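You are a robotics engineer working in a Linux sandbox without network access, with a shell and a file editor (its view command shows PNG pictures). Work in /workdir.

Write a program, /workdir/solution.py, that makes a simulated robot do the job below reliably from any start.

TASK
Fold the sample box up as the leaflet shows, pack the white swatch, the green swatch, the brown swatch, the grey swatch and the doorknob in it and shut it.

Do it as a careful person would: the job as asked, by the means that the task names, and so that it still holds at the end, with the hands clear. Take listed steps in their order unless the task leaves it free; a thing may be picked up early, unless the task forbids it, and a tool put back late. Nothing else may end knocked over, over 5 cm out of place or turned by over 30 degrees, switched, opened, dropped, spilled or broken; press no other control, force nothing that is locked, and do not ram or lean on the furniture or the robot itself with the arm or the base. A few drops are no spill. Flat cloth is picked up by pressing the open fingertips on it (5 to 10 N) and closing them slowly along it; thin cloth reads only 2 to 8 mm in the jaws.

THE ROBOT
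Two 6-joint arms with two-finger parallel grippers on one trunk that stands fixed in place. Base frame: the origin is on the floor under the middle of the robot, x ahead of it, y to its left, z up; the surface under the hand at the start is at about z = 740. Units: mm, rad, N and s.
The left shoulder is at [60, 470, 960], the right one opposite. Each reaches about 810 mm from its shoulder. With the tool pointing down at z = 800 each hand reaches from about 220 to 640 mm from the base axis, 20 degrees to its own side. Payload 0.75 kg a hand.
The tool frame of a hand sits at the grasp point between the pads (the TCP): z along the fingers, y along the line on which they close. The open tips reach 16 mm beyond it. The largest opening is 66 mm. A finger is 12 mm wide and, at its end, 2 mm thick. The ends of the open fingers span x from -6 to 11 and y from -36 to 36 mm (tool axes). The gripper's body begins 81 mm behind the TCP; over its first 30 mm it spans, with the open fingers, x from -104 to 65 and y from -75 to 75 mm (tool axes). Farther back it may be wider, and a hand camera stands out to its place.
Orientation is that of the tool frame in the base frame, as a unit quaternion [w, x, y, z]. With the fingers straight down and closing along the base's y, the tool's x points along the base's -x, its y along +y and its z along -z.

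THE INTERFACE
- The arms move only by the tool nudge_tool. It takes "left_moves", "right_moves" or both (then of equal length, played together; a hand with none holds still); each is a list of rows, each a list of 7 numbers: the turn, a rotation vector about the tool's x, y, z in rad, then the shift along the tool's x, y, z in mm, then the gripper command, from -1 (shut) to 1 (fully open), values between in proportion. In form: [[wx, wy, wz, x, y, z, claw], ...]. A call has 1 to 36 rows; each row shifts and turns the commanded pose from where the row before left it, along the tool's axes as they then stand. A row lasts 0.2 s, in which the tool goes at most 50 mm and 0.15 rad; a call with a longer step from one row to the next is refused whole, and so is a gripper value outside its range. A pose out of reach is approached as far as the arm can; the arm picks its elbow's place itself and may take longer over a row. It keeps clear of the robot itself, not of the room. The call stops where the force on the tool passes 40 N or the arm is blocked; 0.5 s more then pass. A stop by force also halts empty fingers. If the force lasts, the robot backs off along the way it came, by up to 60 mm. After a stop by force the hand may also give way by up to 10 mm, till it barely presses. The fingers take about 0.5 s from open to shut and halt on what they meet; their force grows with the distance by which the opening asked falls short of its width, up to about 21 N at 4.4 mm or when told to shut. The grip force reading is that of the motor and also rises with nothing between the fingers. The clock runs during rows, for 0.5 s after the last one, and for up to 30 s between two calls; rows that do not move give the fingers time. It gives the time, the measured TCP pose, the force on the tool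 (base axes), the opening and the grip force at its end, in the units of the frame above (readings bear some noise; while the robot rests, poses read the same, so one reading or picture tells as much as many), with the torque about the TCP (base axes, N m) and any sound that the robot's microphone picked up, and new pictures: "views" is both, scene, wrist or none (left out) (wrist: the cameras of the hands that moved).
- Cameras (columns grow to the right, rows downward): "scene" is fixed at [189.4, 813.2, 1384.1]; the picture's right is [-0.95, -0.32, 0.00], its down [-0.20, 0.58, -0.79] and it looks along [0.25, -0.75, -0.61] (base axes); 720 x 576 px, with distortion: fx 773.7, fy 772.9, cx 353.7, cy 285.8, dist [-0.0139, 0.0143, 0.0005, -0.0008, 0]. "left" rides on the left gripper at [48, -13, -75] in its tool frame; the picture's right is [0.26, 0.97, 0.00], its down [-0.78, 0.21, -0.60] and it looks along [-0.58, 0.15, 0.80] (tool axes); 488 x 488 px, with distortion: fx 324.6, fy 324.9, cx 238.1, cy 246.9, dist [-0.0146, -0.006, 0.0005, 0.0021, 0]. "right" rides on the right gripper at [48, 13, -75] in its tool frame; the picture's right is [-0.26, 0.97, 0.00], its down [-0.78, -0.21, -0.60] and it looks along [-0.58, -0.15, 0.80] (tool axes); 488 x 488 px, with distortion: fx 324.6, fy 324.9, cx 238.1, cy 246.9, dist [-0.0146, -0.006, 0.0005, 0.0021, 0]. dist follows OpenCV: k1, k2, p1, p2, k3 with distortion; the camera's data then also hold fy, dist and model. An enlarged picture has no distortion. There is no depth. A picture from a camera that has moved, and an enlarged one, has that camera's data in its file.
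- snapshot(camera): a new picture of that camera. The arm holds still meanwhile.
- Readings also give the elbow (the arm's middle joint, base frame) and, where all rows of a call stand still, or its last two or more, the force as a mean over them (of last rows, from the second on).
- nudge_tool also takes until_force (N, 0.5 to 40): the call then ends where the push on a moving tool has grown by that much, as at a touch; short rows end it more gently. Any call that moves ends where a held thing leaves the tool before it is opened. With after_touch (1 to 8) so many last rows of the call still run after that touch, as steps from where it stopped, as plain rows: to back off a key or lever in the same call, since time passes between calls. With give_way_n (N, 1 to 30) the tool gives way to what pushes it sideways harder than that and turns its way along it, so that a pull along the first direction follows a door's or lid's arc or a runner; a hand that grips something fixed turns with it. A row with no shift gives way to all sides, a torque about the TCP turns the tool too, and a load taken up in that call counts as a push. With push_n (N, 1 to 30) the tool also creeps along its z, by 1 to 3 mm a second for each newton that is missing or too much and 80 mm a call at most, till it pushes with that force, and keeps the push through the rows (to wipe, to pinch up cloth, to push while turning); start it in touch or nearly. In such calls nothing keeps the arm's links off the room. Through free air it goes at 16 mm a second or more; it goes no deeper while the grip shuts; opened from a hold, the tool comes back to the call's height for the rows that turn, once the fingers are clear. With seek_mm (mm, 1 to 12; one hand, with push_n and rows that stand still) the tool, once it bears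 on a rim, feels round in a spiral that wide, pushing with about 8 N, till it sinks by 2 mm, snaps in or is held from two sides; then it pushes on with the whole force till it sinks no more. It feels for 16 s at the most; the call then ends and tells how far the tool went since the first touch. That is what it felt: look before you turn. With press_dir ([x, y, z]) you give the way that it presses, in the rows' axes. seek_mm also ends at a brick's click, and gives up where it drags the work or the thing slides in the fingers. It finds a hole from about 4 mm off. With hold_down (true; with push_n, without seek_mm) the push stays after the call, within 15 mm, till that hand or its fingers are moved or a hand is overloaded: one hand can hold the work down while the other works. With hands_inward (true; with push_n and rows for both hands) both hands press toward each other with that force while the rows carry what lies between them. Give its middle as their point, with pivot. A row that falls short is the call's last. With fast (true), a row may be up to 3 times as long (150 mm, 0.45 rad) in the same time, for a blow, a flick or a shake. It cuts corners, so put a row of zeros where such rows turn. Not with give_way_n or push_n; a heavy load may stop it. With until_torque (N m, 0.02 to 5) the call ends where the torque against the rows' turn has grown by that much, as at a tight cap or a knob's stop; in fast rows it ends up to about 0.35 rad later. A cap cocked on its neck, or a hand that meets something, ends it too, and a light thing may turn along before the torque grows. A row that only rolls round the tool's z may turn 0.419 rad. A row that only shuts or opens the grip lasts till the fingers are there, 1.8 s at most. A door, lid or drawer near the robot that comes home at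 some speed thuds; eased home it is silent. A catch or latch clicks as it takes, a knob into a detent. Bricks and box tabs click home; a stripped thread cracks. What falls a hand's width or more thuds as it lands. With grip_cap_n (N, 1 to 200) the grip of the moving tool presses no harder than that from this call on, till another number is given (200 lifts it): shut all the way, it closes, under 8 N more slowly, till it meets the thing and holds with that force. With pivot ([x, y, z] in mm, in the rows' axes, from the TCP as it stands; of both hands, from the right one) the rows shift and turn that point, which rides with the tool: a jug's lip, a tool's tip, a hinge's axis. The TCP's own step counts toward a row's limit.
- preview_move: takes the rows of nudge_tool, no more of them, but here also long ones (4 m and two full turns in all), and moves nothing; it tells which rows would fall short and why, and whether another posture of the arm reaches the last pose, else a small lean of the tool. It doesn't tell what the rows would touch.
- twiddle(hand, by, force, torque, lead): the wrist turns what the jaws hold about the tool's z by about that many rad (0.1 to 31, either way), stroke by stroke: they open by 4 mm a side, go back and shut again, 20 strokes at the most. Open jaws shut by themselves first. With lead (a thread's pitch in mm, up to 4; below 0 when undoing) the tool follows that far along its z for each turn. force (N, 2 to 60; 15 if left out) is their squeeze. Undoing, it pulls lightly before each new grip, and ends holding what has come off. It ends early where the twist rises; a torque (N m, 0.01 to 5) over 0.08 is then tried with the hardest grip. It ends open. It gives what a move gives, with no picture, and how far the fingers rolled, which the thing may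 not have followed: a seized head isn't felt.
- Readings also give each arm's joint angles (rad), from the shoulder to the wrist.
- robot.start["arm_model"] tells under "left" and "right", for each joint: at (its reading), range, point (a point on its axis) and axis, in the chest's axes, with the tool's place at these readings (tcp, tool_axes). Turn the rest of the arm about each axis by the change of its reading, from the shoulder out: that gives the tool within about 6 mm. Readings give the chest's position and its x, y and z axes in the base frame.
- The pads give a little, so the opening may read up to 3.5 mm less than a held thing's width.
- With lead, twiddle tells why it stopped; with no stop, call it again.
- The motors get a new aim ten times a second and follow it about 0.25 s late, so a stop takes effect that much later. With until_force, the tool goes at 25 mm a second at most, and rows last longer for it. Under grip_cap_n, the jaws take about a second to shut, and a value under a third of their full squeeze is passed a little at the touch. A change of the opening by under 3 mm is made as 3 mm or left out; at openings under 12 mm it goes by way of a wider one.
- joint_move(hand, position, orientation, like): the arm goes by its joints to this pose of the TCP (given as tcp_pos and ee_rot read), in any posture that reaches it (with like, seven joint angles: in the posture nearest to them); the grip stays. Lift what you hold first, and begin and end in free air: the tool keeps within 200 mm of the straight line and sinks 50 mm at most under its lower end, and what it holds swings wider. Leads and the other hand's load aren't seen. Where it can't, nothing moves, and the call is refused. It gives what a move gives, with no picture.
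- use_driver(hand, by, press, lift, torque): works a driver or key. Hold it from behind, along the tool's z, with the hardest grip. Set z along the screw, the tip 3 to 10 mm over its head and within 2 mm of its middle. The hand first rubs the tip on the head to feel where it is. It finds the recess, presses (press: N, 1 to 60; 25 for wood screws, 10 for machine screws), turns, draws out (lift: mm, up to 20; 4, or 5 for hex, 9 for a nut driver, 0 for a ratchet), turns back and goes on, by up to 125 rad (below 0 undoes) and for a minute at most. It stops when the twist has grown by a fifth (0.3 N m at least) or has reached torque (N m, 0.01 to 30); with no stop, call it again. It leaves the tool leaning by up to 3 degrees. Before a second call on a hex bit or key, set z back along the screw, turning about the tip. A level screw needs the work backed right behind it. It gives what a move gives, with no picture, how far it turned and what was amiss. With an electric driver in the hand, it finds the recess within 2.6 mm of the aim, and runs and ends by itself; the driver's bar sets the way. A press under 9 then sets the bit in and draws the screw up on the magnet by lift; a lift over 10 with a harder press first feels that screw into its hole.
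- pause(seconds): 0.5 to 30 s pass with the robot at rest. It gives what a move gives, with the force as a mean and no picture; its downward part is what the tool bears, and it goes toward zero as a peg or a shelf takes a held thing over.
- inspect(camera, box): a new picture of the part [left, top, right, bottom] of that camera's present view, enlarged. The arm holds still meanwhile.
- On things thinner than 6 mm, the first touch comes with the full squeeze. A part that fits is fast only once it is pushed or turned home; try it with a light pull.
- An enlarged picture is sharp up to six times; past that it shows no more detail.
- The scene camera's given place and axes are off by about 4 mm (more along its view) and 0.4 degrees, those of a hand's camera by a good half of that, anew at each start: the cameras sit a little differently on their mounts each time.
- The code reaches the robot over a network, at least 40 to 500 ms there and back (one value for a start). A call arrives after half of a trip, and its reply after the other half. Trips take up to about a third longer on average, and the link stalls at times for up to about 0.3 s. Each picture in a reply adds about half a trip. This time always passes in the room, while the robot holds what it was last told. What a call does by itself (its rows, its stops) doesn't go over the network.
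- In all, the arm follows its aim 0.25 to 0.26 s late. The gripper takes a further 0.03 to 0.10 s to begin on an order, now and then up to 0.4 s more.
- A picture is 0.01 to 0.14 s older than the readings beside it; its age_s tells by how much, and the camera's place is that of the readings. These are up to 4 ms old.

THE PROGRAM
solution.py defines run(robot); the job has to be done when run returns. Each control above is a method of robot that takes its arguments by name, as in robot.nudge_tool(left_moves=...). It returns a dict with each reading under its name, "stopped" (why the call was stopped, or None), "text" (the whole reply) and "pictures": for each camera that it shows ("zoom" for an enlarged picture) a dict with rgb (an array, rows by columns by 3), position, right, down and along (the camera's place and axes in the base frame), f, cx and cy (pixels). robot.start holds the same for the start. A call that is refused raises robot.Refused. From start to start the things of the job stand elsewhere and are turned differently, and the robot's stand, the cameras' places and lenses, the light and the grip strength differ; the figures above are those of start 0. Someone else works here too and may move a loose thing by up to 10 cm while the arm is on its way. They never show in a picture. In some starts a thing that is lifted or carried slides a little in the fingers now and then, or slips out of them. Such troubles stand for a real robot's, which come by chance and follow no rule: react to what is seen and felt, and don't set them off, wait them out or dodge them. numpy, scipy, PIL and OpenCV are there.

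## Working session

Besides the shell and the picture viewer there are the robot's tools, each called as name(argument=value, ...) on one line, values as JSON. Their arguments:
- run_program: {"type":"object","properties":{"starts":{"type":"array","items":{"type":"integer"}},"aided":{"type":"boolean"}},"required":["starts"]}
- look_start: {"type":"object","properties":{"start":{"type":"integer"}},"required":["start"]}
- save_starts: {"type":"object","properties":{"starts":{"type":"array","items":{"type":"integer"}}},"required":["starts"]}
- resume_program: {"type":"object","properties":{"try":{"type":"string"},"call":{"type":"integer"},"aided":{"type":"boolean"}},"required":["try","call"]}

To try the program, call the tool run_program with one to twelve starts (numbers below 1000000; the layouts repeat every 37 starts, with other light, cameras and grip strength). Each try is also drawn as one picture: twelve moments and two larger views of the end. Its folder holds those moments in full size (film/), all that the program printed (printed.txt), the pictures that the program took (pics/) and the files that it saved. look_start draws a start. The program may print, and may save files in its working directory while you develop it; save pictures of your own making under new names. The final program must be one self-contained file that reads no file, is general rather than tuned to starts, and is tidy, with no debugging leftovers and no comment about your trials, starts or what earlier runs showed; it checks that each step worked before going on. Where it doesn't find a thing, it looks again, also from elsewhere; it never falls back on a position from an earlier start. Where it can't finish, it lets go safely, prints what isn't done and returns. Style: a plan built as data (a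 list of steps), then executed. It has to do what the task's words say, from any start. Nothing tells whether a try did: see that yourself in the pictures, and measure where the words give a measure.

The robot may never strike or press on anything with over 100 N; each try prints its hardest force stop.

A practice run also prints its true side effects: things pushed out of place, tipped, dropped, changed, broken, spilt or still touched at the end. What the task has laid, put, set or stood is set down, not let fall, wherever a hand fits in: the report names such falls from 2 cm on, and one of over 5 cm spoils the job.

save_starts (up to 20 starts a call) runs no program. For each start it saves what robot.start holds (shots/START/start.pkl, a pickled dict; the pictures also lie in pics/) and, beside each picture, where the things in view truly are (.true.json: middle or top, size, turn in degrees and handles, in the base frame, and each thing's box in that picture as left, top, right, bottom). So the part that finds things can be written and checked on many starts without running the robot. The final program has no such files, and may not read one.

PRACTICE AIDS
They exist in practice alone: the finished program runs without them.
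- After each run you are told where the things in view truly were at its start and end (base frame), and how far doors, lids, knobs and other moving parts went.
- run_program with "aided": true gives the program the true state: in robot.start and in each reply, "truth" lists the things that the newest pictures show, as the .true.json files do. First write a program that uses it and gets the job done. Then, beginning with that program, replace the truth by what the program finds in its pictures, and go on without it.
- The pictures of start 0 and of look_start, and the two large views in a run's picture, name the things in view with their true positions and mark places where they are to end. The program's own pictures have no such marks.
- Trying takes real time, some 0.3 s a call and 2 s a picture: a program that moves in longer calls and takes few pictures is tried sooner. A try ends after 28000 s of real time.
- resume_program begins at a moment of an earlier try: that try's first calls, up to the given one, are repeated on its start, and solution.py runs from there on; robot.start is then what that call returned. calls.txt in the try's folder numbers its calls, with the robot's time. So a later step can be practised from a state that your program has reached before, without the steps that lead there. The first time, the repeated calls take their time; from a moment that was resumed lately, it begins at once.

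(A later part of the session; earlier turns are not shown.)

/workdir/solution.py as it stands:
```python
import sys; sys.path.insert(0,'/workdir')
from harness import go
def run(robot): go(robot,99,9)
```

```bash
cd /workdir && cat src/f_fold.py | tail -c +29001; cat src/g_lid.py
```

```text
the ears, and works its tabs into their slots until they click."""
    if not front_locked(job):
        facing = (roll_over if job.box.folds['front'] < 80 else straddle_front)(job, hand)
        hold_down(job, OTHER[hand], [(FORK_PLACE + u, v) for u, v in ((0, 20), (0, 0), (0, -20), (-20, -20))], (), 32)
        squeeze_tabs(job, hand, facing)
        release_front(job, hand)
    press_top(job, hand)
    if not front_locked(job):
        raise Trouble('the tabs have not clicked home')


def front_locked(job):
    return job.clicks > 0 and job.box.folds['front'] > 80


# ---------------------------------------------------------------------------- the lid

SHUT = {'back': 89.5, 'lid': 89.5, 'tuck': 88, 'near wing': 92, 'far wing': 92}


def on_outside(name, folds, distance, off=CARD / 2):
    """The point v + iz of a flap's outer face, this far from its crease, in the box's frame."""
    box = Box(np.zeros(3), folds)
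    return complex(*place(inverse(box.frame) @ box.flap(name), [0, distance, -off])[1:])


def spanning(job, rear_tip, front_tip, facing, force=0j, slack=0):
    """A waypoint with the two tips at these points v + iz."""
    across, middle, frame = front_tip - rear_tip, (front_tip + rear_tip) / 2, job.box.frame
    axes = aim([0, across.imag, -across.real], [facing, 0, 0])
    return Way(frame @ tips(axes, [0, middle.real, middle.imag]), abs(across) + slack,
               frame[:3, :3] @ [0, force.real, force.imag])


def hold_front(job, hand):
    """Keeps the box down by the top of its front wall, where the lid has room to come over."""
    def path(facing):
        tool = in_profile(job, 88 + 57.5j, -45, facing)
        return [raised(tool, 50), tool]

    option = job.choose([hand], FACING_OPTIONS, path, 0).option
    job.approach(hand, lambda: path(*option)[0], 0)
    job.land(hand, path(*option)[1], 18)
    job.engaged.add(hand)


def raise_back(job, hand):
    """Swings the back wall and the lid up by a wing, so that they stay off the table."""
    name = 'near wing'

    def path(facing, slant):
        frames = []
        for angle in np.linspace(job.box.folds['back'], 92, 9):
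            box = job.box.folded({'back': angle, name: min(job.box.folds[name], 97)})
            wing, lean = box.flap(name), (slant + 0.12 * angle) * DEG
            z = -wing[:3, 1] * np.cos(lean) + wing[:3, 0] * np.sin(lean)
            frames.append(tips(aim(z, np.cross(wing[:3, 2], z) * facing), place(wing, [-235, 24, 0])))
        return [backed(frames[0], 50), *frames]

    options = {(facing, slant): 0.1 * (45 - slant) for facing in FACINGS for slant in (35, 40, 45)}
    hold_front(job, OTHER[hand])
    option = job.choose([hand], options, path, 20).option
    job.approach(hand, lambda: path(*option)[0], 26)
    _, *frames = path(*option)
    pinch(job, hand, frames[0])
    job.foresee({'back': 33, 'lid': 0}, 5)
    job.move(hand, *frames[1:], step=14)
    job.wait(5)
    job.move(hand, *frames[-2:-6:-1], Way(width=26, rows=3), Way(backed(frames[-5], 70), step=25), step=14)
    job.leave(OTHER[hand], 70)
    job.check(hand)
    if not back_raised(job, hand):
        raise Trouble('the back wall has not stayed up')


def back_raised(job, _):
    return job.box.folds['back'] > 20


def push_path(job, facing):
    """Shut fingertips stand the back wall up and bring the lid most of the way over."""
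    start = job.box.folds['back'], job.box.folds['lid']
    keys = [(*start, 140, 75, 25), (*start, 140, 75, 3), (55, 0, 140, 75, 3), (72, 0, 110, 75, 3),
            (90, 0, 100, 70, 3), (90, 15, 100, 65, 3), (90, 30, 100, 60, 3), (90, 46, 100, 52, 3),
            (90, 64, 100, 48, 3)]
    keys = keys[:2] + [(max(back, start[0]), max(lid, start[1]), *rest) for back, lid, *rest in keys[2:]]
    frames = [in_profile(job, on_outside('lid', {'back': back, 'lid': lid}, distance, off), pointing, facing)
              for back, lid, distance, pointing, off in keys]
    behind = moved(frames[0], job.box.frame[:3, 1] * -80)
    return [raised(behind, 120), behind, *frames]


def tuck_path(job, facing):
    """The jaws span the lid's edge, bend the tuck flap under and lead it in behind the front wall."""
    def astride_edge(lid, tuck, reach, force=0j, slack=0):
        folds = {'back': 90, 'lid': lid, 'tuck': tuck}
        return spanning(job, on_outside('lid', folds, 145), on_outside('tuck', folds, reach), facing, force, slack)

    def on_lid(lid, slope):
        rear_tip = on_outside('lid', {'back': 90, 'lid': lid}, 152)
        return spanning(job, rear_tip, rear_tip + 34 * turned(-slope), facing, -4j)

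    tuck = job.box.folds['tuck']
    above = astride_edge(np.clip(job.box.folds['lid'], 55, 66), max(tuck, 74), 30, slack=17)
    return [replace(above, tool=backed(above.tool, 50)), astride_edge(66, tuck, 30),
            astride_edge(67, 88, 30, -3 - 1j), astride_edge(69, 106, 30, -6 - 1j),
            astride_edge(75, 106, 27, -5 - 3j), astride_edge(81, 101, 20, -5 - 4j), on_lid(84, 15), on_lid(90, 2)]


def shut_lid(job, pusher):
    """Brings the lid over with its wings inside the walls, and tucks its flap in."""
    hand, before = OTHER[pusher], dict(job.box.folds)
    hold_front(job, hand)
    job.engaged.discard(hand)
    facing = job.choose([pusher], FACING_OPTIONS, lambda facing: push_path(job, facing), 0).option[0]
    job.engaged.add(hand)
    job.approach(pusher, lambda: push_path(job, facing)[0], 0)
    _, *frames = push_path(job, facing)
    job.move(pusher, *frames[:2], free=True)
    job.engaged.add(pusher)
    ajar = [{'back': 49, 'lid': 22, 'tuck': before['tuck']}]
    job.foresee({'back': 90, 'lid': 61, 'near wing': 92, 'far wing': 94}, 2.5, ajar)
    job.move(pusher, *frames[2:], step=12)
    job.leave(hand, 8)
    job.move(hand, backed(job.arms[hand].goal(), 70))
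    job.belief.loosen(5, 1)
    option = job.choose([hand], FACING_OPTIONS, lambda facing: tuck_path(job, facing), 40).option
    job.move(hand, raised(job.arms[hand].goal(), 70))
    job.approach(hand, lambda: tuck_path(job, *option)[0].tool, tuck_path(job, *option)[0].width)
    _, first, *ways = tuck_path(job, *option)
    job.move(hand, first, step=8)
    job.engaged.add(hand)
    stop, rearward = in_profile(job, -95 + 42j, 53, facing), -job.box.frame[:3, 1]
    job.move(pusher, backed(job.arms[pusher].goal(), 50), raised(moved(stop, 60 * rearward), 60),
             moved(stop, 25 * rearward), Way(stop, step=6), step=20)
    job.move(hand, *ways, step=6)
    job.press(hand, 10)
    job.foresee(SHUT, 2, [*ajar, {'lid': 74}])
    job.move(pusher, backed(stop, 70))
    job.wait(6)
    job.leave(hand, 80)
    job.engaged.clear()
    job.wait(5)
    job.find_box()
    if not lid_shut(job, pusher):
        raise Trouble('the lid is not shut')


def lid_shut(job, _):
    return min(job.box.folds['back'], job.box.folds['lid']) > 84
```

```bash
cd /workdir && cat src/h_pack.py
```

```text
# ---------------------------------------------------------------------------- carrying the things

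SEARCH_SPOTS = [(x, side * y) for x, y in ((300, 400), (390, 370), (480, 400), (560, 320), (250, 300), (450, 240),
                                            (330, 530), (500, 520), (650, 330), (330, 180), (580, 180))
                for side in (1, -1)]
TABLE_SPOTS = grid((220, -680), (640, 680), 10)
BLANK_AREA = np.array([(side * u, v, 0) for u, v in ((175, 160), (115, 215), (160, -315), (100, -372))
                       for side in (-1, 1)])
SLOTS = dict(zip(THINGS, [(46, 30, 0), (-46, 30, 0), (-52, -41, 90), (52, -41, 90), (0, -45, 0)]))
GRIP_WIDTHS = {name: (25, 36) if name == KNOB else (44, 54) for name in THINGS}


def bulk(name, spot, fingers=False):
    """Balls that fill a thing, and if asked for also the room that fingers need beside it."""
    if name == KNOB:
        balls = [(0, 0, 9, KNOB_RADIUS + 18 * fingers)]
    else:
        balls = [(x, y, 9, 9) for x in (-30, -10, 10, 30) for y in (-17, 0, 17)]
        balls += [(0, y, 9, 14) for y in (-36, 36) if fingers]
    balls = np.array(balls, float)
    return np.c_[place(on_table(spot), balls[:, :3]), balls[:, 3]]


def grasp_at(spot, in_box, lean, roll=0, turn=0):
    """The tool's frame round a thing: leaning along it, and for want of reach rolled or turned a little."""
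    axes = rot_z(turn * DEG) @ rot_y(lean * DEG) @ rot_x(roll * DEG) @ np.diag([-1, 1, -1])
    height = 3.5 + CARD * in_box + 5 * abs(np.sin(lean * DEG)) + OPEN / 2 * abs(np.sin(roll * DEG))
    return on_table(spot) @ tips(axes, [0, 0, height])


class Job(Rig):
    """The rig, with what is known of the things and of where the table is bare."""

    def __init__(self, robot):
        super().__init__(robot)
        self.things, self.lost_at = {}, []
        self.bare = np.zeros(len(TABLE_SPOTS), bool)

    def others(self, name, fingers=False):
        balls = [bulk(thing.name, thing.spot, fingers) for thing in self.things.values() if thing.name != name]
        return np.vstack([np.zeros((0, 4)), *balls])

    def notice(self, shot):
        """Takes in what a picture shows of the table and of the things that are not yet located."""
        sighting = Sighting(self.belief, shot)
        self.bare |= sighting.under(sighting.cardness, TABLE_SPOTS, np.zeros((1, 3)))[:, 0] < -0.4
        found = sighting.things()
        if self.box.folds['front'] > 80:
            found.update(Sighting(self.belief, shot, True).things(self.box.spot[:2] - 90, self.box.spot[:2] + 90))
        for name, thing in found.items():
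            known = self.things.get(name)
            alone = gap(bulk(name, thing.spot), self.others(name)) > -8
            if alone and (not known or thing.score > known.score and not known.in_box):
                self.things[name] = thing

    def view_table(self, x, y, distance):
        hand = 'left' if y > self.box.spot[1] else 'right'
        with suppress(Trouble):
            self.notice(self.view(hand, np.array([x, y, TABLE]), distance, 0))

    def locate(self, *names):
        """Looks for things: where they were lost, where the scene camera shows them, then all over."""
        def missing():
            return [name for name in names if name not in self.things]

        while missing() and self.lost_at:
            self.view_table(*self.lost_at.pop(), 340)
        if missing():
            for hand in HANDS:
                self.park(hand)
            for name, hint in Sighting(self.belief, self.shot('scene')).things().items():
                if name in missing():
                    self.view_table(*hint.spot[:2], 300)
        over_box = [self.box.spot[:2] + [0, side] for side in (40, -40) if self.box.folds['front'] > 80]
        for x, y in over_box + SEARCH_SPOTS:
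            if missing():
                self.view_table(x, y, 360)
        if missing():
            raise Trouble(f'the {missing()[0]} is nowhere to be seen')

    def confirm(self, hand, name, spot, in_box):
        """Looks from where the hand is whether a thing lies at a spot."""
        thing = Sighting(self.belief, self.shot(hand), in_box).confirm(name, spot)
        if not thing:
            self.things.pop(name, None)
            self.lost_at = [spot[:2]]
            raise Trouble(f'the {name} is not where it was')
        self.things[name] = thing


def choose_carry(job, name, goals, into_box):
    """The hand, the grasp (turn of the thing's frame, lean, roll, turn) and the goal that are easiest."""
    spot, plans = job.things[name].spot, []
    around = np.vstack([standing_card(job.box), job.others(name)])
    easel = max(EASEL_FOOT, spot[0] + 45)
    spins = np.arange(0, 360, 20) if name == KNOB else (0, 180)
    slants = [(0, 0)] if name == KNOB else itertools.product((0, 10, -10), (0, 15, -15))
    grasps = {(spin, roll, turn): 1.2 * abs(roll) + 0.5 * abs(turn) for roll, turn in slants for spin in spins}
    for hand, lean in itertools.product(HANDS, (0, 10, -10, 20, -20, 30, -30, 38, -38, 45, -45)):
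        def pick(spin, roll, turn):
            tool = grasp_at(spot + [0, 0, spin * DEG], False, lean, roll, turn)
            return [backed(tool, 55), tool, raised(tool, 35)]

        def put(*goal):
            tool = grasp_at(goal, into_box, lean)
            return [raised(tool, 68 if into_box else 35), tool]

        if not plans or 0.15 * abs(lean) < min(plans)[0]:
            with suppress(Trouble):
                first = job.choose([hand], grasps, pick, OPEN, card=around, easel=easel)
                last = job.choose([hand], goals, put, GRIP_WIDTHS[name][1], card=around)
                spin, roll, turn = first.option
                plans.append((first.cost + last.cost + 0.15 * abs(lean), hand, (spin, lean, roll, turn), last.option))
    if not plans:
        raise Trouble(f'there is no way to carry the {name}')
    return min(plans)[1:]


def carry(job, name, hand, grasp, goal, into_box):
    """Picks a thing up, carries it low and sets it down at a spot."""
    spin, lean, roll, turn = grasp
    least, most = GRIP_WIDTHS[name]

    def around():
        return grasp_at(job.things[name].spot + [0, 0, spin * DEG], False, lean, roll, turn)

    def still_held():
        if not least < job.width(hand) < most:
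            raise Trouble(f'the {name} is not in the hand')

    job.travel(hand, backed(around(), 125 if job.arms[hand].reaches(backed(around(), 125)) else 55), OPEN)
    job.confirm(hand, name, job.things[name].spot, False)
    job.move(hand, backed(around(), 55), step=20, free=True)
    job.confirm(hand, name, job.things[name].spot, False)
    tool = around()
    job.lost_at = [job.things.pop(name).spot[:2]]
    job.move(hand, backed(tool, 28), tool, step=12, free=True)
    job.move(hand, Way(width=0, rows=3), hold=3)
    still_held()
    job.carrier, job.carried_from = hand, tool
    along, _, _ = twist(tool, job.arms[hand].tool())[3:]
    rise = job.arms[hand].tool()[2, 3] - tool[2, 3] + OPEN / 2 * abs(np.sin(roll * DEG))
    down = raised(grasp_at(goal, into_box, lean) @ pose(at=[along, 0, 0]), rise + along * np.sin(lean * DEG))
    try:
        job.move(hand, raised(tool, 35), step=12)
        still_held()
        job.travel(hand, raised(down, 68 if into_box else 35))
        still_held()
        job.move(hand, raised(down, 10), step=12, free=True)
        job.move(hand, raised(down, -2), step=4)
        still_held()
    finally:
        job.lost_at.append(job.arms[hand].tool()[:2, 3])
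    job.carrier, width = None, job.width(hand) + 9
    job.move(hand, Way(width=width, rows=3))
    job.move(hand, Way(raised(down, 25), step=10), raised(down, 70))
    above = backed(raised(down, 30), 95)
    job.travel(hand, above if job.arms[hand].reaches(above) else raised(down, 70), OPEN)
    job.confirm(hand, name, np.array(goal), into_box)
    job.lost_at = []


def work_area(job):
    """The outline of the part of the table that the blank and the hands sweep while it is folded."""
    points = [place(job.box.frame, BLANK_AREA)]
    for station, low_hands in STATIONS.items():
        points.append(place(on_table(np.multiply(station, [1, 1, DEG])), [*BLANK_AREA, *low_hands]))
    return cv2.convexHull(np.vstack(points)[:, :2].astype('f4'))[:, 0]


def apart_from(area, name, spot):
    return -max(inside(area, ball[:2]) + ball[3] for ball in bulk(name, spot))


def parking_spots(job, name):
    """Spots on the bare table beside the work area, with what each costs."""
    area, others, side = work_area(job), job.others(name, True), np.sign(job.things[name].spot[1])
    bare, spots = job.bare | (cdist(TABLE_SPOTS, others[:, :3] * [1, 1, 0]).min(1, initial=99) < 15), {}
    unsure = TABLE_SPOTS[~bare & (TABLE_SPOTS[:, 1] * side > 300)]
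    for x, y, _ in grid((270, 340), (570, 620), 15):
        for yaw in (0,) if name == KNOB else np.arange(0, 180, 45) * DEG:
            spot = (x, side * y, yaw)
            if inside(area, spot[:2]) < -20 and apart_from(area, name, spot) > 14:
                free = gap(bulk(name, spot, True), others)
                if free > 0 and gap(bulk(name, spot), np.c_[unsure + [0, 0, TABLE + 9], 0 * unsure[:, 0]]) > 8:
                    for spin in np.arange(0, 360, 45 if name == KNOB else 180) * DEG:
                        spots[x, side * y, yaw + spin] = 0.02 * abs(x - 400) + 0.03 * y + 0.2 * max(25 - free, 0)
    return dict(sorted(spots.items(), key=lambda entry: entry[1])[:300])


def set_aside(job, name):
    """Carries a thing to a free spot beside the work area."""
    side = np.sign(job.things[name].spot[1])
    for x in (330, 430, 530, None):
        spots = parking_spots(job, name)
        if len(spots) > 100 or x is None:
            break
        job.view_table(x, side * 470, 380)
    carry(job, name, *choose_carry(job, name, spots, False), False)


def make_way(job, name):
    job.locate(*THINGS)
    if apart_from(work_area(job), name, job.things[name].spot) < 6:
        set_aside(job, name)


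def places_in_box(job, name):
    """Free spots on the box's floor, with what each costs; the thing's own slot costs least."""
    box, others, spots = job.box, job.others(name), {}
    spare = [(u, v, yaw) for u, v, _ in grid((-78, -60), (78, 60), 12) for yaw in (0, 90)]
    for u, v, yaw in [SLOTS[name]] + spare:
        spot = np.r_[place(box.frame, [u, v, 0])[:2], box.spot[2] + yaw * DEG]
        reach = np.abs(place(inverse(box.frame), bulk(name, spot)[:, :3]) + [0, 2, 0])[:, :2].max(0)
        if (reach + (KNOB_RADIUS if name == KNOB else 9) < [100, 81]).all() and gap(bulk(name, spot), others) > 2:
            for spin in np.arange(0, 360, 30 if name == KNOB else 180) * DEG:
                spots[(*spot[:2], spot[2] + spin)] = 0 if (u, v, yaw) == SLOTS[name] else 40
    return spots


def pack(job, name):
    """Lays a thing on the box's floor, by way of a nearer spot if one grasp cannot do it."""
    job.guesses = []
    job.locate(name)
    if job.things[name].in_box:
        return
    try:
        plan = choose_carry(job, name, places_in_box(job, name), True)
    except Trouble:
        set_aside(job, name)
        plan = choose_carry(job, name, places_in_box(job, name), True)
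    carry(job, name, *plan, True)
    job.check(plan[0])
```

```bash
cd /workdir && cp sol.py solution.py && cp sol.py sol_ctx17a.py && python3 -c "import solution"
```

```text
(no output)
```

run_program(starts=[167,168,169,170,171,172,173,174,175,176,177,178])

```text
start 167: the program ran to its end; ended at 1686 s after 728 calls; force stops 0; side effects: none; picture: runs/082_start167/film.png
truly, at the start (base frame, mm): sample box middle [392.0, 41.0, 741.0], turned -178.0 degrees; white swatch middle [297.0, 423.0, 749.0], turned -152.0 degrees; sample box inside top [392.0, 40.0, 743.0], turned -178.0 degrees; green swatch middle [504.0, 297.0, 749.0], turned 6.0 degrees; brown swatch middle [409.0, 383.0, 749.0], turned -108.0 degrees; grey swatch middle [584.0, -351.0, 749.0], turned -122.0 degrees; doorknob middle [443.0, -378.0, 751.0], turned 36.0 degrees; sample box wall top middle [388.0, 188.0, 741.0], turned to -0.0 degrees (shut 90.0, open 0.0); sample box inner wall middle [387.0, 216.0, 741.0], turned to -0.0 degrees (shut 90.0, open 0.0); sample box front wall middle [389.0, 159.0, 741.0], turned to -0.0 degrees (shut 90.0, open 0.0); sample box back wall middle [395.0, -76.0, 741.0], turned to -0.0 degrees (shut 90.0, open 0.0); sample box right back ear middle [263.0, -79.0, 741.0], turned to 0.0 degrees (shut 90.0, open 0.0); sample box lid middle [398.0, -188.0, 741.0], turned to 0.0 degrees (shut 90.0, open 0.0); sample box right side middle [260.0, 38.0, 741.0], turned to 0.0 degrees (shut 90.0, open 0.0); sample box left front ear middle [521.0, 162.0, 741.0], turned to -0.0 degrees (shut 90.0, open 0.0); sample box right lid wing middle [276.0, -194.0, 741.0], turned to 0.0 degrees (shut 90.0, open 0.0)
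truly, at the end (base frame, mm): sample box middle [396.0, -9.0, 741.0], turned 180.0 degrees; sample box right back ear middle [317.0, -97.0, 767.0], turned to 90.7 degrees (shut 90.0, open 0.0); sample box back wall middle [395.0, -102.0, 767.0], turned to 87.6 degrees (shut 90.0, open 0.0); sample box right front ear middle [319.0, 80.0, 767.0], turned to 89.6 degrees (shut 90.0, open 0.0); sample box wall top middle [396.0, 79.0, 793.0], turned to 90.4 degrees (shut 90.0, open 0.0); sample box front wall middle [396.0, 83.0, 767.0], turned to 89.4 degrees (shut 90.0, open 0.0); sample box lid flap middle [396.0, 71.0, 773.0], turned to 87.9 degrees (shut 90.0, open 0.0); sample box right lid wing middle [296.0, -12.0, 774.0], turned to 95.8 degrees (shut 90.0, open 0.0); sample box lid middle [396.0, -16.0, 793.0], turned to 91.8 degrees (shut 90.0, open 0.0); sample box right side middle [289.0, -9.0, 767.0], turned to 89.3 degrees (shut 90.0, open 0.0)
truly, parts that move: sample box wall top turns from 90 (shut) to 0 (open) degrees: -0 at the start, -0.1 to 112.5 on the way, 90.4 at the end; sample box inner wall turns from 90 (shut) to 0 (open) degrees: -0 at the start, -1.3 to 109.1 on the way, 88.8 at the end; sample box front wall turns from 90 (shut) to 0 (open) degrees: -0 at the start, -1.6 to 90.6 on the way, 89.4 at the end; sample box back wall turns from 90 (shut) to 0 (open) degrees: -0 at the start, -1 to 90.5 on the way, 87.6 at the end; sample box right back ear turns from 90 (shut) to 0 (open) degrees: 0 at the start, -4.6 to 155.4 on the way, 90.7 at the end; sample box lid turns from 90 (shut) to 0 (open) degrees: 0 at the start, -0.9 to 91.8 on the way, 91.8 at the end; sample box right side turns from 90 (shut) to 0 (open) degrees: 0 at the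 start, 0 to 136.3 on the way, 89.3 at the end; sample box left front ear turns from 90 (shut) to 0 (open) degrees: -0 at the start, -2.4 to 132 on the way, 89.6 at the end
Trying to raise the first side wall: the left arm cannot follow its path.
Trying to raise the first side wall: the left arm cannot follow its path.
The box is folded, packed and shut.

start 168: the program ran to its end; ended at 1500 s after 720 calls; force stops 0; side effects: none; picture: runs/082_start168/film.png
truly, at the start (base frame, mm): sample box middle [467.0, 37.0, 741.0], turned 157.0 degrees; white swatch middle [357.0, 305.0, 749.0], turned -123.0 degrees; sample box inside top [467.0, 35.0, 743.0], turned 157.0 degrees; green swatch middle [666.0, 257.0, 749.0], turned -138.0 degrees; brown swatch middle [555.0, 410.0, 749.0], turned -24.0 degrees; grey swatch middle [568.0, -425.0, 749.0], turned 90.0 degrees; doorknob middle [408.0, -363.0, 751.0], turned -82.0 degrees; sample box right lid wing middle [265.0, -130.0, 741.0], turned to 0.0 degrees (shut 90.0, open 0.0); sample box lid middle [378.0, -175.0, 741.0], turned to 0.0 degrees (shut 90.0, open 0.0); sample box back wall middle [422.0, -72.0, 741.0], turned to -0.0 degrees (shut 90.0, open 0.0); sample box right back ear middle [300.0, -20.0, 741.0], turned to 0.0 degrees (shut 90.0, open 0.0); sample box lid flap middle [337.0, -274.0, 741.0], turned to 0.0 degrees (shut 90.0, open 0.0); sample box right side middle [346.0, 88.0, 741.0], turned to 0.0 degrees (shut 90.0, open 0.0); sample box left lid wing middle [489.0, -225.0, 741.0], turned to 0.0 degrees (shut 90.0, open 0.0); sample box right front ear middle [391.0, 196.0, 741.0], turned to -0.0 degrees (shut 90.0, open 0.0); sample box left back ear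 middle [544.0, -122.0, 741.0], turned to 0.0 degrees (shut 90.0, open 0.0)
truly, at the end (base frame, mm): sample box middle [401.0, -12.0, 741.0], turned -180.0 degrees; sample box right back ear middle [323.0, -100.0, 767.0], turned to 90.3 degrees (shut 90.0, open 0.0); sample box back wall middle [401.0, -104.0, 767.0], turned to 88.3 degrees (shut 90.0, open 0.0); sample box right front ear middle [324.0, 77.0, 767.0], turned to 89.6 degrees (shut 90.0, open 0.0); sample box wall top middle [401.0, 77.0, 793.0], turned to 89.9 degrees (shut 90.0, open 0.0); sample box front wall middle [401.0, 80.0, 767.0], turned to 89.4 degrees (shut 90.0, open 0.0); sample box lid flap middle [401.0, 69.0, 772.0], turned to 88.3 degrees (shut 90.0, open 0.0); sample box right lid wing middle [301.0, -15.0, 773.0], turned to 96.6 degrees (shut 90.0, open 0.0); sample box lid middle [401.0, -18.0, 793.0], turned to 91.6 degrees (shut 90.0, open 0.0); sample box right side middle [294.0, -12.0, 767.0], turned to 89.2 degrees (shut 90.0, open 0.0)
truly, parts that move: sample box right lid wing turns from 90 (shut) to 0 (open) degrees: 0 at the start, 0 to 164.6 on the way, 96.6 at the end; sample box lid turns from 90 (shut) to 0 (open) degrees: 0 at the start, -0.6 to 91.6 on the way, 91.6 at the end; sample box back wall turns from 90 (shut) to 0 (open) degrees: -0 at the start, -0.7 to 90.5 on the way, 88.3 at the end; sample box right back ear turns from 90 (shut) to 0 (open) degrees: 0 at the start, 0 to 155.1 on the way, 90.3 at the end; sample box lid flap turns from 90 (shut) to 0 (open) degrees: 0 at the start, 0 to 124.2 on the way, 88.3 at the end; sample box right side turns from 90 (shut) to 0 (open) degrees: 0 at the start, 0 to 131.3 on the way, 89.2 at the end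; sample box left lid wing turns from 90 (shut) to 0 (open) degrees: 0 at the start, 0 to 164.3 on the way, 97.3 at the end; sample box right front ear turns from 90 (shut) to 0 (open) degrees: -0 at the start, -0.1 to 132.3 on the way, 89.6 at the end
The box is folded, packed and shut.

start 169: the program ran to its end; ended at 1463 s after 691 calls; force stops 0; side effects: none; picture: runs/082_start169/film.png
truly, at the start (base frame, mm): sample box middle [441.0, 108.0, 741.0], turned 158.0 degrees; white swatch middle [278.0, 393.0, 749.0], turned -15.0 degrees; sample box inside top [441.0, 107.0, 743.0], turned 158.0 degrees; green swatch middle [415.0, 393.0, 749.0], turned 16.0 degrees; brown swatch middle [524.0, 395.0, 749.0], turned 146.0 degrees; grey swatch middle [449.0, -431.0, 749.0], turned -126.0 degrees; doorknob middle [328.0, -353.0, 751.0], turned 51.0 degrees; sample box right lid wing middle [241.0, -62.0, 741.0], turned to 0.0 degrees (shut 90.0, open 0.0); sample box lid middle [356.0, -104.0, 741.0], turned to 0.0 degrees (shut 90.0, open 0.0); sample box right back ear middle [275.0, 49.0, 741.0], turned to 0.0 degrees (shut 90.0, open 0.0); sample box back wall middle [397.0, 0.0, 741.0], turned to -0.0 degrees (shut 90.0, open 0.0); sample box lid flap middle [315.0, -204.0, 741.0], turned to 0.0 degrees (shut 90.0, open 0.0); sample box right front ear middle [363.0, 267.0, 741.0], turned to -0.0 degrees (shut 90.0, open 0.0); sample box left lid wing middle [467.0, -153.0, 741.0], turned to 0.0 degrees (shut 90.0, open 0.0); sample box right side middle [319.0, 158.0, 741.0], turned to 0.0 degrees (shut 90.0, open 0.0); sample box left back ear middle [520.0, -49.0, 741.0], turned to 0.0 degrees (shut 90.0, open 0.0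)
truly, at the end (base frame, mm): sample box right back ear middle [326.0, -102.0, 767.0], turned to 91.0 degrees (shut 90.0, open 0.0); sample box back wall middle [405.0, -106.0, 767.0], turned to 89.7 degrees (shut 90.0, open 0.0); sample box wall top middle [403.0, 75.0, 793.0], turned to 90.3 degrees (shut 90.0, open 0.0); sample box front wall middle [403.0, 78.0, 767.0], turned to 89.4 degrees (shut 90.0, open 0.0); sample box inner wall middle [403.0, 71.0, 767.0], turned to 88.9 degrees (shut 90.0, open 0.0); sample box lid flap middle [403.0, 67.0, 771.0], turned to 89.5 degrees (shut 90.0, open 0.0); sample box right lid wing middle [304.0, -17.0, 772.0], turned to 96.5 degrees (shut 90.0, open 0.0); sample box right side middle [297.0, -15.0, 767.0], turned to 89.3 degrees (shut 90.0, open 0.0); sample box lid middle [404.0, -19.0, 792.0], turned to 90.6 degrees (shut 90.0, open 0.0)
truly, parts that move: sample box right lid wing turns from 90 (shut) to 0 (open) degrees: 0 at the start, 0 to 166.2 on the way, 96.5 at the end; sample box lid turns from 90 (shut) to 0 (open) degrees: 0 at the start, -0.7 to 90.6 on the way, 90.6 at the end; sample box right back ear turns from 90 (shut) to 0 (open) degrees: 0 at the start, -2 to 155.5 on the way, 91 at the end; sample box back wall turns from 90 (shut) to 0 (open) degrees: -0 at the start, -0.7 to 90.5 on the way, 89.7 at the end; sample box lid flap turns from 90 (shut) to 0 (open) degrees: 0 at the start, 0 to 126.1 on the way, 89.5 at the end; sample box right front ear turns from 90 (shut) to 0 (open) degrees: -0 at the start, -2 to 131.9 on the way, 89.6 at the end; sample box left lid wing turns from 90 (shut) to 0 (open) degrees: 0 at the start, 0 to 162.9 on the way, 95.5 at the end; sample box right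 side turns from 90 (shut) to 0 (open) degrees: 0 at the start, 0 to 134.7 on the way, 89.3 at the end
The box is folded, packed and shut.

start 170: the program ran to its end; ended at 1495 s after 756 calls; force stops 0; side effects: none; picture: runs/082_start170/film.png
truly, at the start (base frame, mm): sample box middle [458.0, 121.0, 741.0], turned -179.0 degrees; white swatch middle [330.0, 514.0, 749.0], turned 175.0 degrees; sample box inside top [458.0, 119.0, 743.0], turned -179.0 degrees; green swatch middle [429.0, 378.0, 749.0], turned -99.0 degrees; brown swatch middle [516.0, 551.0, 749.0], turned 108.0 degrees; grey swatch middle [675.0, -279.0, 749.0], turned -179.0 degrees; doorknob middle [343.0, -290.0, 751.0], turned 160.0 degrees; sample box right back ear middle [329.0, 1.0, 741.0], turned to 0.0 degrees (shut 90.0, open 0.0); sample box right lid wing middle [342.0, -115.0, 741.0], turned to 0.0 degrees (shut 90.0, open 0.0); sample box back wall middle [461.0, 3.0, 741.0], turned to -0.0 degrees (shut 90.0, open 0.0); sample box right front ear middle [324.0, 235.0, 741.0], turned to -0.0 degrees (shut 90.0, open 0.0); sample box lid middle [464.0, -109.0, 741.0], turned to 0.0 degrees (shut 90.0, open 0.0); sample box inner wall middle [455.0, 295.0, 741.0], turned to -0.0 degrees (shut 90.0, open 0.0); sample box right side middle [326.0, 118.0, 741.0], turned to 0.0 degrees (shut 90.0, open 0.0); sample box wall top middle [455.0, 267.0, 741.0], turned to -0.0 degrees (shut 90.0, open 0.0); sample box front wall middle [456.0, 238.0, 741.0], turned to -0.0 degrees (shut 90.0, open 0.0)
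truly, at the end (base frame, mm): sample box middle [399.0, -11.0, 741.0], turned -180.0 degrees; white swatch middle [448.0, 19.0, 752.0], turned 1.0 degrees; sample box inside top [399.0, -13.0, 743.0], turned -180.0 degrees; green swatch middle [355.0, 20.0, 752.0], turned -179.0 degrees; brown swatch middle [349.0, -55.0, 752.0], turned -89.0 degrees; grey swatch middle [432.0, -59.0, 752.0], turned 174.0 degrees; doorknob middle [403.0, -443.0, 751.0], turned 159.0 degrees; sample box lid flap middle [401.0, -284.0, 888.0], turned to 68.6 degrees (shut 90.0, open 0.0); sample box right lid wing middle [300.0, -209.0, 837.0], turned to 95.5 degrees (shut 90.0, open 0.0); sample box lid middle [400.0, -217.0, 819.0], turned to -0.6 degrees (shut 90.0, open 0.0); sample box left lid wing middle [501.0, -208.0, 837.0], turned to 94.3 degrees (shut 90.0, open 0.0); sample box right back ear middle [321.0, -100.0, 767.0], turned to 90.5 degrees (shut 90.0, open 0.0); sample box back wall middle [400.0, -124.0, 756.0], turned to 34.6 degrees (shut 90.0, open 0.0); sample box wall top middle [398.0, 77.0, 793.0], turned to 90.5 degrees (shut 90.0, open 0.0); sample box front wall middle [398.0, 81.0, 767.0], turned to 89.4 degrees (shut 90.0, open 0.0); sample box inner wall middle [398.0, 73.0, 767.0], turned to 88.7 degrees (shut 90.0, open 0.0)
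truly, parts that move: sample box right back ear turns from 90 (shut) to 0 (open) degrees: 0 at the start, -0.7 to 154.7 on the way, 90.5 at the end; sample box right lid wing turns from 90 (shut) to 0 (open) degrees: 0 at the start, 0 to 163.6 on the way, 95.5 at the end; sample box back wall turns from 90 (shut) to 0 (open) degrees: -0 at the start, -0.7 to 34.6 on the way, 34.6 at the end; sample box right front ear turns from 90 (shut) to 0 (open) degrees: -0 at the start, -0.7 to 131.2 on the way, 89.6 at the end; sample box lid turns from 90 (shut) to 0 (open) degrees: 0 at the start, -0.6 to 4.6 on the way, -0.6 at the end; sample box inner wall turns from 90 (shut) to 0 (open) degrees: -0 at the start, -0.2 to 109.1 on the way, 88.7 at the end; sample box right side turns from 90 (shut) to 0 (open) degrees: 0 at the start, 0 to 133.1 on the way, 89.3 at the end; sample box wall top turns from 90 (shut) to 0 (open) degrees: -0 at the start, -0.1 to 107.5 on the way, 90.5 at the end
Trying to pack the grey swatch: the grey swatch is not where it was.
Trying to pack the doorknob: there is no way to carry the doorknob.
Trying to pack the doorknob: there is no way to carry the doorknob.
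Trying to pack the doorknob: there is no way to carry the doorknob.
Trying to pack the doorknob: there is no way to carry the doorknob.
Trying to pack the doorknob: there is no way to carry the doorknob.
Not done: pack the doorknob; shut the lid

start 171: the program ran to its end; ended at 1711 s after 711 calls; force stops 0; side effects: none; picture: runs/082_start171/film.png
truly, at the start (base frame, mm): sample box middle [464.0, 55.0, 741.0], turned 172.0 degrees; white swatch middle [315.0, 298.0, 749.0], turned -7.0 degrees; sample box inside top [463.0, 53.0, 743.0], turned 172.0 degrees; green swatch middle [364.0, 424.0, 749.0], turned 81.0 degrees; brown swatch middle [477.0, 389.0, 749.0], turned -43.0 degrees; grey swatch middle [468.0, -378.0, 749.0], turned -24.0 degrees; doorknob middle [497.0, -492.0, 751.0], turned -99.0 degrees; sample box right front ear middle [349.0, 189.0, 741.0], turned to -0.0 degrees (shut 90.0, open 0.0); sample box front wall middle [480.0, 171.0, 741.0], turned to -0.0 degrees (shut 90.0, open 0.0); sample box wall top middle [484.0, 200.0, 741.0], turned to -0.0 degrees (shut 90.0, open 0.0); sample box inner wall middle [488.0, 228.0, 741.0], turned to -0.0 degrees (shut 90.0, open 0.0); sample box right side middle [333.0, 73.0, 741.0], turned to 0.0 degrees (shut 90.0, open 0.0); sample box right lid wing middle [311.0, -159.0, 741.0], turned to 0.0 degrees (shut 90.0, open 0.0); sample box right back ear middle [317.0, -43.0, 741.0], turned to 0.0 degrees (shut 90.0, open 0.0); sample box lid middle [432.0, -172.0, 741.0], turned to 0.0 degrees (shut 90.0, open 0.0); sample box back wall middle [448.0, -61.0, 741.0], turned to -0.0 degrees (shut 90.0, open 0.0)
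truly, at the end (base frame, mm): sample box middle [401.0, -8.0, 741.0], turned -180.0 degrees; sample box right back ear middle [324.0, -97.0, 767.0], turned to 90.2 degrees (shut 90.0, open 0.0); sample box back wall middle [402.0, -101.0, 767.0], turned to 87.5 degrees (shut 90.0, open 0.0); sample box wall top middle [401.0, 80.0, 793.0], turned to 90.5 degrees (shut 90.0, open 0.0); sample box front wall middle [401.0, 83.0, 767.0], turned to 89.4 degrees (shut 90.0, open 0.0); sample box lid flap middle [401.0, 72.0, 774.0], turned to 88.1 degrees (shut 90.0, open 0.0); sample box right lid wing middle [301.0, -13.0, 774.0], turned to 96.1 degrees (shut 90.0, open 0.0); sample box lid middle [401.0, -15.0, 794.0], turned to 91.5 degrees (shut 90.0, open 0.0); sample box right side middle [295.0, -9.0, 767.0], turned to 89.3 degrees (shut 90.0, open 0.0)
truly, parts that move: sample box right front ear turns from 90 (shut) to 0 (open) degrees: -0 at the start, -1.5 to 131.6 on the way, 89.6 at the end; sample box front wall turns from 90 (shut) to 0 (open) degrees: -0 at the start, -0.5 to 90.6 on the way, 89.4 at the end; sample box wall top turns from 90 (shut) to 0 (open) degrees: -0 at the start, -0.1 to 108.9 on the way, 90.5 at the end; sample box inner wall turns from 90 (shut) to 0 (open) degrees: -0 at the start, -1.4 to 109.4 on the way, 88.7 at the end; sample box right side turns from 90 (shut) to 0 (open) degrees: 0 at the start, 0 to 134.6 on the way, 89.3 at the end; sample box right lid wing turns from 90 (shut) to 0 (open) degrees: 0 at the start, 0 to 165 on the way, 96.1 at the end; sample box right back ear turns from 90 (shut) to 0 (open) degrees: 0 at the start, -1.4 to 155 on the way, 90.2 at the end; sample box lid turns from 90 (shut) to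 0 (open) degrees: 0 at the start, -0.6 to 91.5 on the way, 91.5 at the end
Trying to see that the brown swatch is out of the way: the brown swatch is not where it was.
The box is folded, packed and shut.

start 172: the program ran to its end; ended at 1575 s after 719 calls; force stops 0; side effects: none; picture: runs/082_start172/film.png
truly, at the start (base frame, mm): sample box middle [409.0, 106.0, 741.0], turned 180.0 degrees; white swatch middle [360.0, 367.0, 749.0], turned -92.0 degrees; sample box inside top [409.0, 105.0, 743.0], turned 180.0 degrees; green swatch middle [557.0, 500.0, 749.0], turned 159.0 degrees; brown swatch middle [570.0, 386.0, 749.0], turned 141.0 degrees; grey swatch middle [471.0, -330.0, 749.0], turned 153.0 degrees; doorknob middle [279.0, -311.0, 751.0], turned 40.0 degrees; sample box inner wall middle [410.0, 281.0, 741.0], turned to -0.0 degrees (shut 90.0, open 0.0); sample box wall top middle [409.0, 253.0, 741.0], turned to -0.0 degrees (shut 90.0, open 0.0); sample box front wall middle [409.0, 224.0, 741.0], turned to -0.0 degrees (shut 90.0, open 0.0); sample box right front ear middle [277.0, 225.0, 741.0], turned to -0.0 degrees (shut 90.0, open 0.0); sample box left front ear middle [541.0, 223.0, 741.0], turned to -0.0 degrees (shut 90.0, open 0.0); sample box right back ear middle [276.0, -10.0, 741.0], turned to 0.0 degrees (shut 90.0, open 0.0); sample box right lid wing middle [286.0, -126.0, 741.0], turned to 0.0 degrees (shut 90.0, open 0.0); sample box right side middle [277.0, 107.0, 741.0], turned to 0.0 degrees (shut 90.0, open 0.0); sample box back wall middle [408.0, -11.0, 741.0], turned to -0.0 degrees (shut 90.0, open 0.0)
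truly, at the end (base frame, mm): sample box middle [402.0, -14.0, 741.0], turned 180.0 degrees; sample box right back ear middle [323.0, -101.0, 767.0], turned to 89.9 degrees (shut 90.0, open 0.0); sample box back wall middle [401.0, -106.0, 767.0], turned to 87.5 degrees (shut 90.0, open 0.0); sample box wall top middle [403.0, 75.0, 793.0], turned to 89.1 degrees (shut 90.0, open 0.0); sample box front wall middle [403.0, 78.0, 767.0], turned to 89.4 degrees (shut 90.0, open 0.0); sample box lid flap middle [403.0, 67.0, 776.0], turned to 88.5 degrees (shut 90.0, open 0.0); sample box inner wall middle [403.0, 71.0, 768.0], turned to 90.1 degrees (shut 90.0, open 0.0); sample box right lid wing middle [302.0, -16.0, 775.0], turned to 96.2 degrees (shut 90.0, open 0.0); sample box lid middle [402.0, -21.0, 795.0], turned to 91.0 degrees (shut 90.0, open 0.0); sample box right side middle [295.0, -13.0, 767.0], turned to 89.2 degrees (shut 90.0, open 0.0)
truly, parts that move: sample box inner wall turns from 90 (shut) to 0 (open) degrees: -0 at the start, -0.2 to 109.7 on the way, 90.1 at the end; sample box wall top turns from 90 (shut) to 0 (open) degrees: -0 at the start, -0.1 to 102.2 on the way, 89.1 at the end; sample box front wall turns from 90 (shut) to 0 (open) degrees: -0 at the start, -3.8 to 90.6 on the way, 89.4 at the end; sample box right front ear turns from 90 (shut) to 0 (open) degrees: -0 at the start, -0.3 to 132.1 on the way, 89.6 at the end; sample box left front ear turns from 90 (shut) to 0 (open) degrees: -0 at the start, -0 to 133.5 on the way, 89.6 at the end; sample box right back ear turns from 90 (shut) to 0 (open) degrees: 0 at the start, -0.1 to 154.8 on the way, 89.9 at the end; sample box right lid wing turns from 90 (shut) to 0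 (open) degrees: 0 at the start, 0 to 163.8 on the way, 96.2 at the end; sample box right side turns from 90 (shut) to 0 (open) degrees: 0 at the start, 0 to 133.9 on the way, 89.2 at the end
The box is folded, packed and shut.

start 173: the program ran to its end; ended at 1606 s after 778 calls; force stops 1, the hardest at 42 N; side effects: none; picture: runs/082_start173/film.png
truly, at the start (base frame, mm): sample box middle [428.0, 89.0, 741.0], turned 177.0 degrees; white swatch middle [320.0, 386.0, 749.0], turned 50.0 degrees; sample box inside top [428.0, 88.0, 743.0], turned 177.0 degrees; green swatch middle [492.0, 448.0, 749.0], turned 68.0 degrees; brown swatch middle [629.0, 398.0, 749.0], turned -28.0 degrees; grey swatch middle [310.0, -431.0, 749.0], turned -141.0 degrees; doorknob middle [393.0, -329.0, 751.0], turned -7.0 degrees; sample box wall top middle [436.0, 235.0, 741.0], turned to -0.0 degrees (shut 90.0, open 0.0); sample box inner wall middle [437.0, 263.0, 741.0], turned to -0.0 degrees (shut 90.0, open 0.0); sample box front wall middle [434.0, 206.0, 741.0], turned to -0.0 degrees (shut 90.0, open 0.0); sample box right lid wing middle [293.0, -136.0, 741.0], turned to 0.0 degrees (shut 90.0, open 0.0); sample box lid middle [415.0, -140.0, 741.0], turned to 0.0 degrees (shut 90.0, open 0.0); sample box right back ear middle [289.0, -20.0, 741.0], turned to 0.0 degrees (shut 90.0, open 0.0); sample box right front ear middle [302.0, 214.0, 741.0], turned to -0.0 degrees (shut 90.0, open 0.0); sample box back wall middle [421.0, -28.0, 741.0], turned to -0.0 degrees (shut 90.0, open 0.0); sample box left front ear middle [566.0, 199.0, 741.0], turned to -0.0 degrees (shut 90.0, open 0.0)
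truly, at the end (base frame, mm): sample box inside top [401.0, -11.0, 743.0], turned -179.0 degrees; sample box right back ear middle [324.0, -99.0, 767.0], turned to 90.0 degrees (shut 90.0, open 0.0); sample box back wall middle [402.0, -101.0, 767.0], turned to 90.1 degrees (shut 90.0, open 0.0); sample box right front ear middle [322.0, 78.0, 767.0], turned to 89.6 degrees (shut 90.0, open 0.0); sample box wall top middle [400.0, 79.0, 793.0], turned to 90.3 degrees (shut 90.0, open 0.0); sample box front wall middle [400.0, 82.0, 767.0], turned to 89.4 degrees (shut 90.0, open 0.0); sample box lid flap middle [400.0, 72.0, 765.0], turned to 88.2 degrees (shut 90.0, open 0.0); sample box right lid wing middle [301.0, -13.0, 769.0], turned to 96.4 degrees (shut 90.0, open 0.0); sample box lid middle [401.0, -14.0, 789.0], turned to 92.0 degrees (shut 90.0, open 0.0); sample box right side middle [294.0, -11.0, 767.0], turned to 89.5 degrees (shut 90.0, open 0.0)
truly, parts that move: sample box wall top turns from 90 (shut) to 0 (open) degrees: -0 at the start, -0 to 110.8 on the way, 90.3 at the end; sample box inner wall turns from 90 (shut) to 0 (open) degrees: -0 at the start, -1.3 to 109.5 on the way, 89 at the end; sample box front wall turns from 90 (shut) to 0 (open) degrees: -0 at the start, -1.5 to 90.7 on the way, 89.4 at the end; sample box right lid wing turns from 90 (shut) to 0 (open) degrees: 0 at the start, 0 to 164.5 on the way, 96.4 at the end; sample box lid turns from 90 (shut) to 0 (open) degrees: 0 at the start, -0.7 to 92 on the way, 92 at the end; sample box right back ear turns from 90 (shut) to 0 (open) degrees: 0 at the start, -1.3 to 154.8 on the way, 90 at the end; sample box right front ear turns from 90 (shut) to 0 (open) degrees: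 -0 at the start, -1.3 to 131.4 on the way, 89.6 at the end; sample box back wall turns from 90 (shut) to 0 (open) degrees: -0 at the start, -0.6 to 90.5 on the way, 90.1 at the end
Trying to fold in the tuck flap: the right hand met something hard.
Trying to pack the green swatch: the green swatch is not where it was.
The box is folded, packed and shut.

start 174: the program ran to its end; ended at 1386 s after 666 calls; force stops 0; side effects: none; picture: runs/082_start174/film.png
truly, at the start (base frame, mm): sample box middle [470.0, 2.0, 741.0], turned 177.0 degrees; white swatch middle [401.0, 412.0, 749.0], turned 4.0 degrees; sample box inside top [470.0, 1.0, 743.0], turned 177.0 degrees; green swatch middle [537.0, 314.0, 749.0], turned 179.0 degrees; brown swatch middle [669.0, 314.0, 749.0], turned -28.0 degrees; grey swatch middle [565.0, -524.0, 749.0], turned 175.0 degrees; doorknob middle [631.0, -397.0, 751.0], turned 133.0 degrees; sample box right back ear middle [332.0, -107.0, 741.0], turned to 0.0 degrees (shut 90.0, open 0.0); sample box right front ear middle [345.0, 127.0, 741.0], turned to -0.0 degrees (shut 90.0, open 0.0); sample box right side middle [338.0, 10.0, 741.0], turned to 0.0 degrees (shut 90.0, open 0.0); sample box right lid wing middle [335.0, -223.0, 741.0], turned to 0.0 degrees (shut 90.0, open 0.0); sample box inner wall middle [480.0, 177.0, 741.0], turned to -0.0 degrees (shut 90.0, open 0.0); sample box wall top middle [479.0, 148.0, 741.0], turned to -0.0 degrees (shut 90.0, open 0.0); sample box front wall middle [477.0, 120.0, 741.0], turned to -0.0 degrees (shut 90.0, open 0.0); sample box back wall middle [464.0, -115.0, 741.0], turned to -0.0 degrees (shut 90.0, open 0.0); sample box lid middle [457.0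, -226.0, 741.0], turned to 0.0 degrees (shut 90.0, open 0.0)
truly, at the end (base frame, mm): sample box middle [409.0, -12.0, 741.0], turned -179.0 degrees; sample box right back ear middle [332.0, -101.0, 767.0], turned to 90.0 degrees (shut 90.0, open 0.0); sample box back wall middle [410.0, -105.0, 767.0], turned to 87.5 degrees (shut 90.0, open 0.0); sample box wall top middle [408.0, 76.0, 792.0], turned to 90.9 degrees (shut 90.0, open 0.0); sample box front wall middle [408.0, 80.0, 767.0], turned to 89.4 degrees (shut 90.0, open 0.0); sample box lid flap middle [408.0, 68.0, 775.0], turned to 88.1 degrees (shut 90.0, open 0.0); sample box inner wall middle [408.0, 73.0, 767.0], turned to 88.3 degrees (shut 90.0, open 0.0); sample box right lid wing middle [308.0, -16.0, 774.0], turned to 93.9 degrees (shut 90.0, open 0.0); sample box lid middle [409.0, -19.0, 794.0], turned to 91.4 degrees (shut 90.0, open 0.0); sample box right side middle [302.0, -13.0, 767.0], turned to 89.3 degrees (shut 90.0, open 0.0)
truly, parts that move: sample box right back ear turns from 90 (shut) to 0 (open) degrees: 0 at the start, -1.3 to 154 on the way, 90 at the end; sample box right front ear turns from 90 (shut) to 0 (open) degrees: -0 at the start, -1.3 to 131.9 on the way, 89.6 at the end; sample box right side turns from 90 (shut) to 0 (open) degrees: 0 at the start, 0 to 131.4 on the way, 89.3 at the end; sample box right lid wing turns from 90 (shut) to 0 (open) degrees: 0 at the start, 0 to 160.8 on the way, 93.9 at the end; sample box inner wall turns from 90 (shut) to 0 (open) degrees: -0 at the start, -0.2 to 109.2 on the way, 88.3 at the end; sample box wall top turns from 90 (shut) to 0 (open) degrees: -0 at the start, -0.1 to 121.1 on the way, 90.9 at the end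; sample box front wall turns from 90 (shut) to 0 (open) degrees: -0 at the start, -0.1 to 90.8 on the way, 89.4 at the end; sample box back wall turns from 90 (shut) to 0 (open) degrees: -0 at the start, -1.2 to 90.5 on the way, 87.5 at the end
The box is folded, packed and shut.

start 175: the program ran to its end; ended at 1721 s after 777 calls; force stops 0; side effects: none; picture: runs/082_start175/film.png
truly, at the start (base frame, mm): sample box middle [382.0, 25.0, 741.0], turned 143.0 degrees; white swatch middle [284.0, 307.0, 749.0], turned 26.0 degrees; sample box inside top [381.0, 24.0, 743.0], turned 143.0 degrees; green swatch middle [305.0, 424.0, 749.0], turned 96.0 degrees; brown swatch middle [516.0, 312.0, 749.0], turned 167.0 degrees; grey swatch middle [359.0, -369.0, 749.0], turned 167.0 degrees; doorknob middle [324.0, -442.0, 751.0], turned 27.0 degrees; sample box right front ear middle [347.0, 198.0, 741.0], turned to -0.0 degrees (shut 90.0, open 0.0); sample box left back ear middle [419.0, -147.0, 741.0], turned to 0.0 degrees (shut 90.0, open 0.0); sample box front wall middle [452.0, 119.0, 741.0], turned to -0.0 degrees (shut 90.0, open 0.0); sample box wall top middle [470.0, 142.0, 741.0], turned to -0.0 degrees (shut 90.0, open 0.0); sample box inner wall middle [487.0, 165.0, 741.0], turned to -0.0 degrees (shut 90.0, open 0.0); sample box left lid wing middle [341.0, -234.0, 741.0], turned to 0.0 degrees (shut 90.0, open 0.0); sample box right side middle [276.0, 104.0, 741.0], turned to 0.0 degrees (shut 90.0, open 0.0); sample box back wall middle [312.0, -69.0, 741.0], turned to -0.0 degrees (shut 90.0, open 0.0); sample box lid middle [245.0, -159.0, 741.0], turned to 0.0 degrees (shut 90.0, open 0.0)
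truly, at the end (base frame, mm): sample box middle [401.0, -10.0, 741.0], turned 179.0 degrees; sample box right back ear middle [322.0, -98.0, 767.0], turned to 89.4 degrees (shut 90.0, open 0.0); sample box back wall middle [400.0, -103.0, 767.0], turned to 87.5 degrees (shut 90.0, open 0.0); sample box wall top middle [403.0, 78.0, 793.0], turned to 89.9 degrees (shut 90.0, open 0.0); sample box front wall middle [403.0, 81.0, 767.0], turned to 89.4 degrees (shut 90.0, open 0.0); sample box lid flap middle [403.0, 70.0, 775.0], turned to 88.2 degrees (shut 90.0, open 0.0); sample box right lid wing middle [301.0, -12.0, 774.0], turned to 95.0 degrees (shut 90.0, open 0.0); sample box lid middle [401.0, -18.0, 794.0], turned to 91.3 degrees (shut 90.0, open 0.0); sample box right side middle [295.0, -9.0, 767.0], turned to 89.2 degrees (shut 90.0, open 0.0)
truly, parts that move: sample box right front ear turns from 90 (shut) to 0 (open) degrees: -0 at the start, -0.1 to 132 on the way, 89.6 at the end; sample box left back ear turns from 90 (shut) to 0 (open) degrees: 0 at the start, 0 to 155.2 on the way, 89.5 at the end; sample box front wall turns from 90 (shut) to 0 (open) degrees: -0 at the start, -1.4 to 90.6 on the way, 89.4 at the end; sample box wall top turns from 90 (shut) to 0 (open) degrees: -0 at the start, -0.1 to 103.5 on the way, 89.9 at the end; sample box inner wall turns from 90 (shut) to 0 (open) degrees: -0 at the start, -0.2 to 109.4 on the way, 89.3 at the end; sample box left lid wing turns from 90 (shut) to 0 (open) degrees: 0 at the start, 0 to 158.9 on the way, 92.8 at the end; sample box right side turns from 90 (shut) to 0 (open) degrees: 0 at the start, 0 to 133.2 on the way, 89.2 at the end; sample box back wall turns from 90 (shut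) to 0 (open) degrees: -0 at the start, -0.8 to 90.5 on the way, 87.5 at the end
The box is folded, packed and shut.

start 176: the program ran to its end; ended at 1385 s after 673 calls; force stops 0; side effects: none; picture: runs/082_start176/film.png
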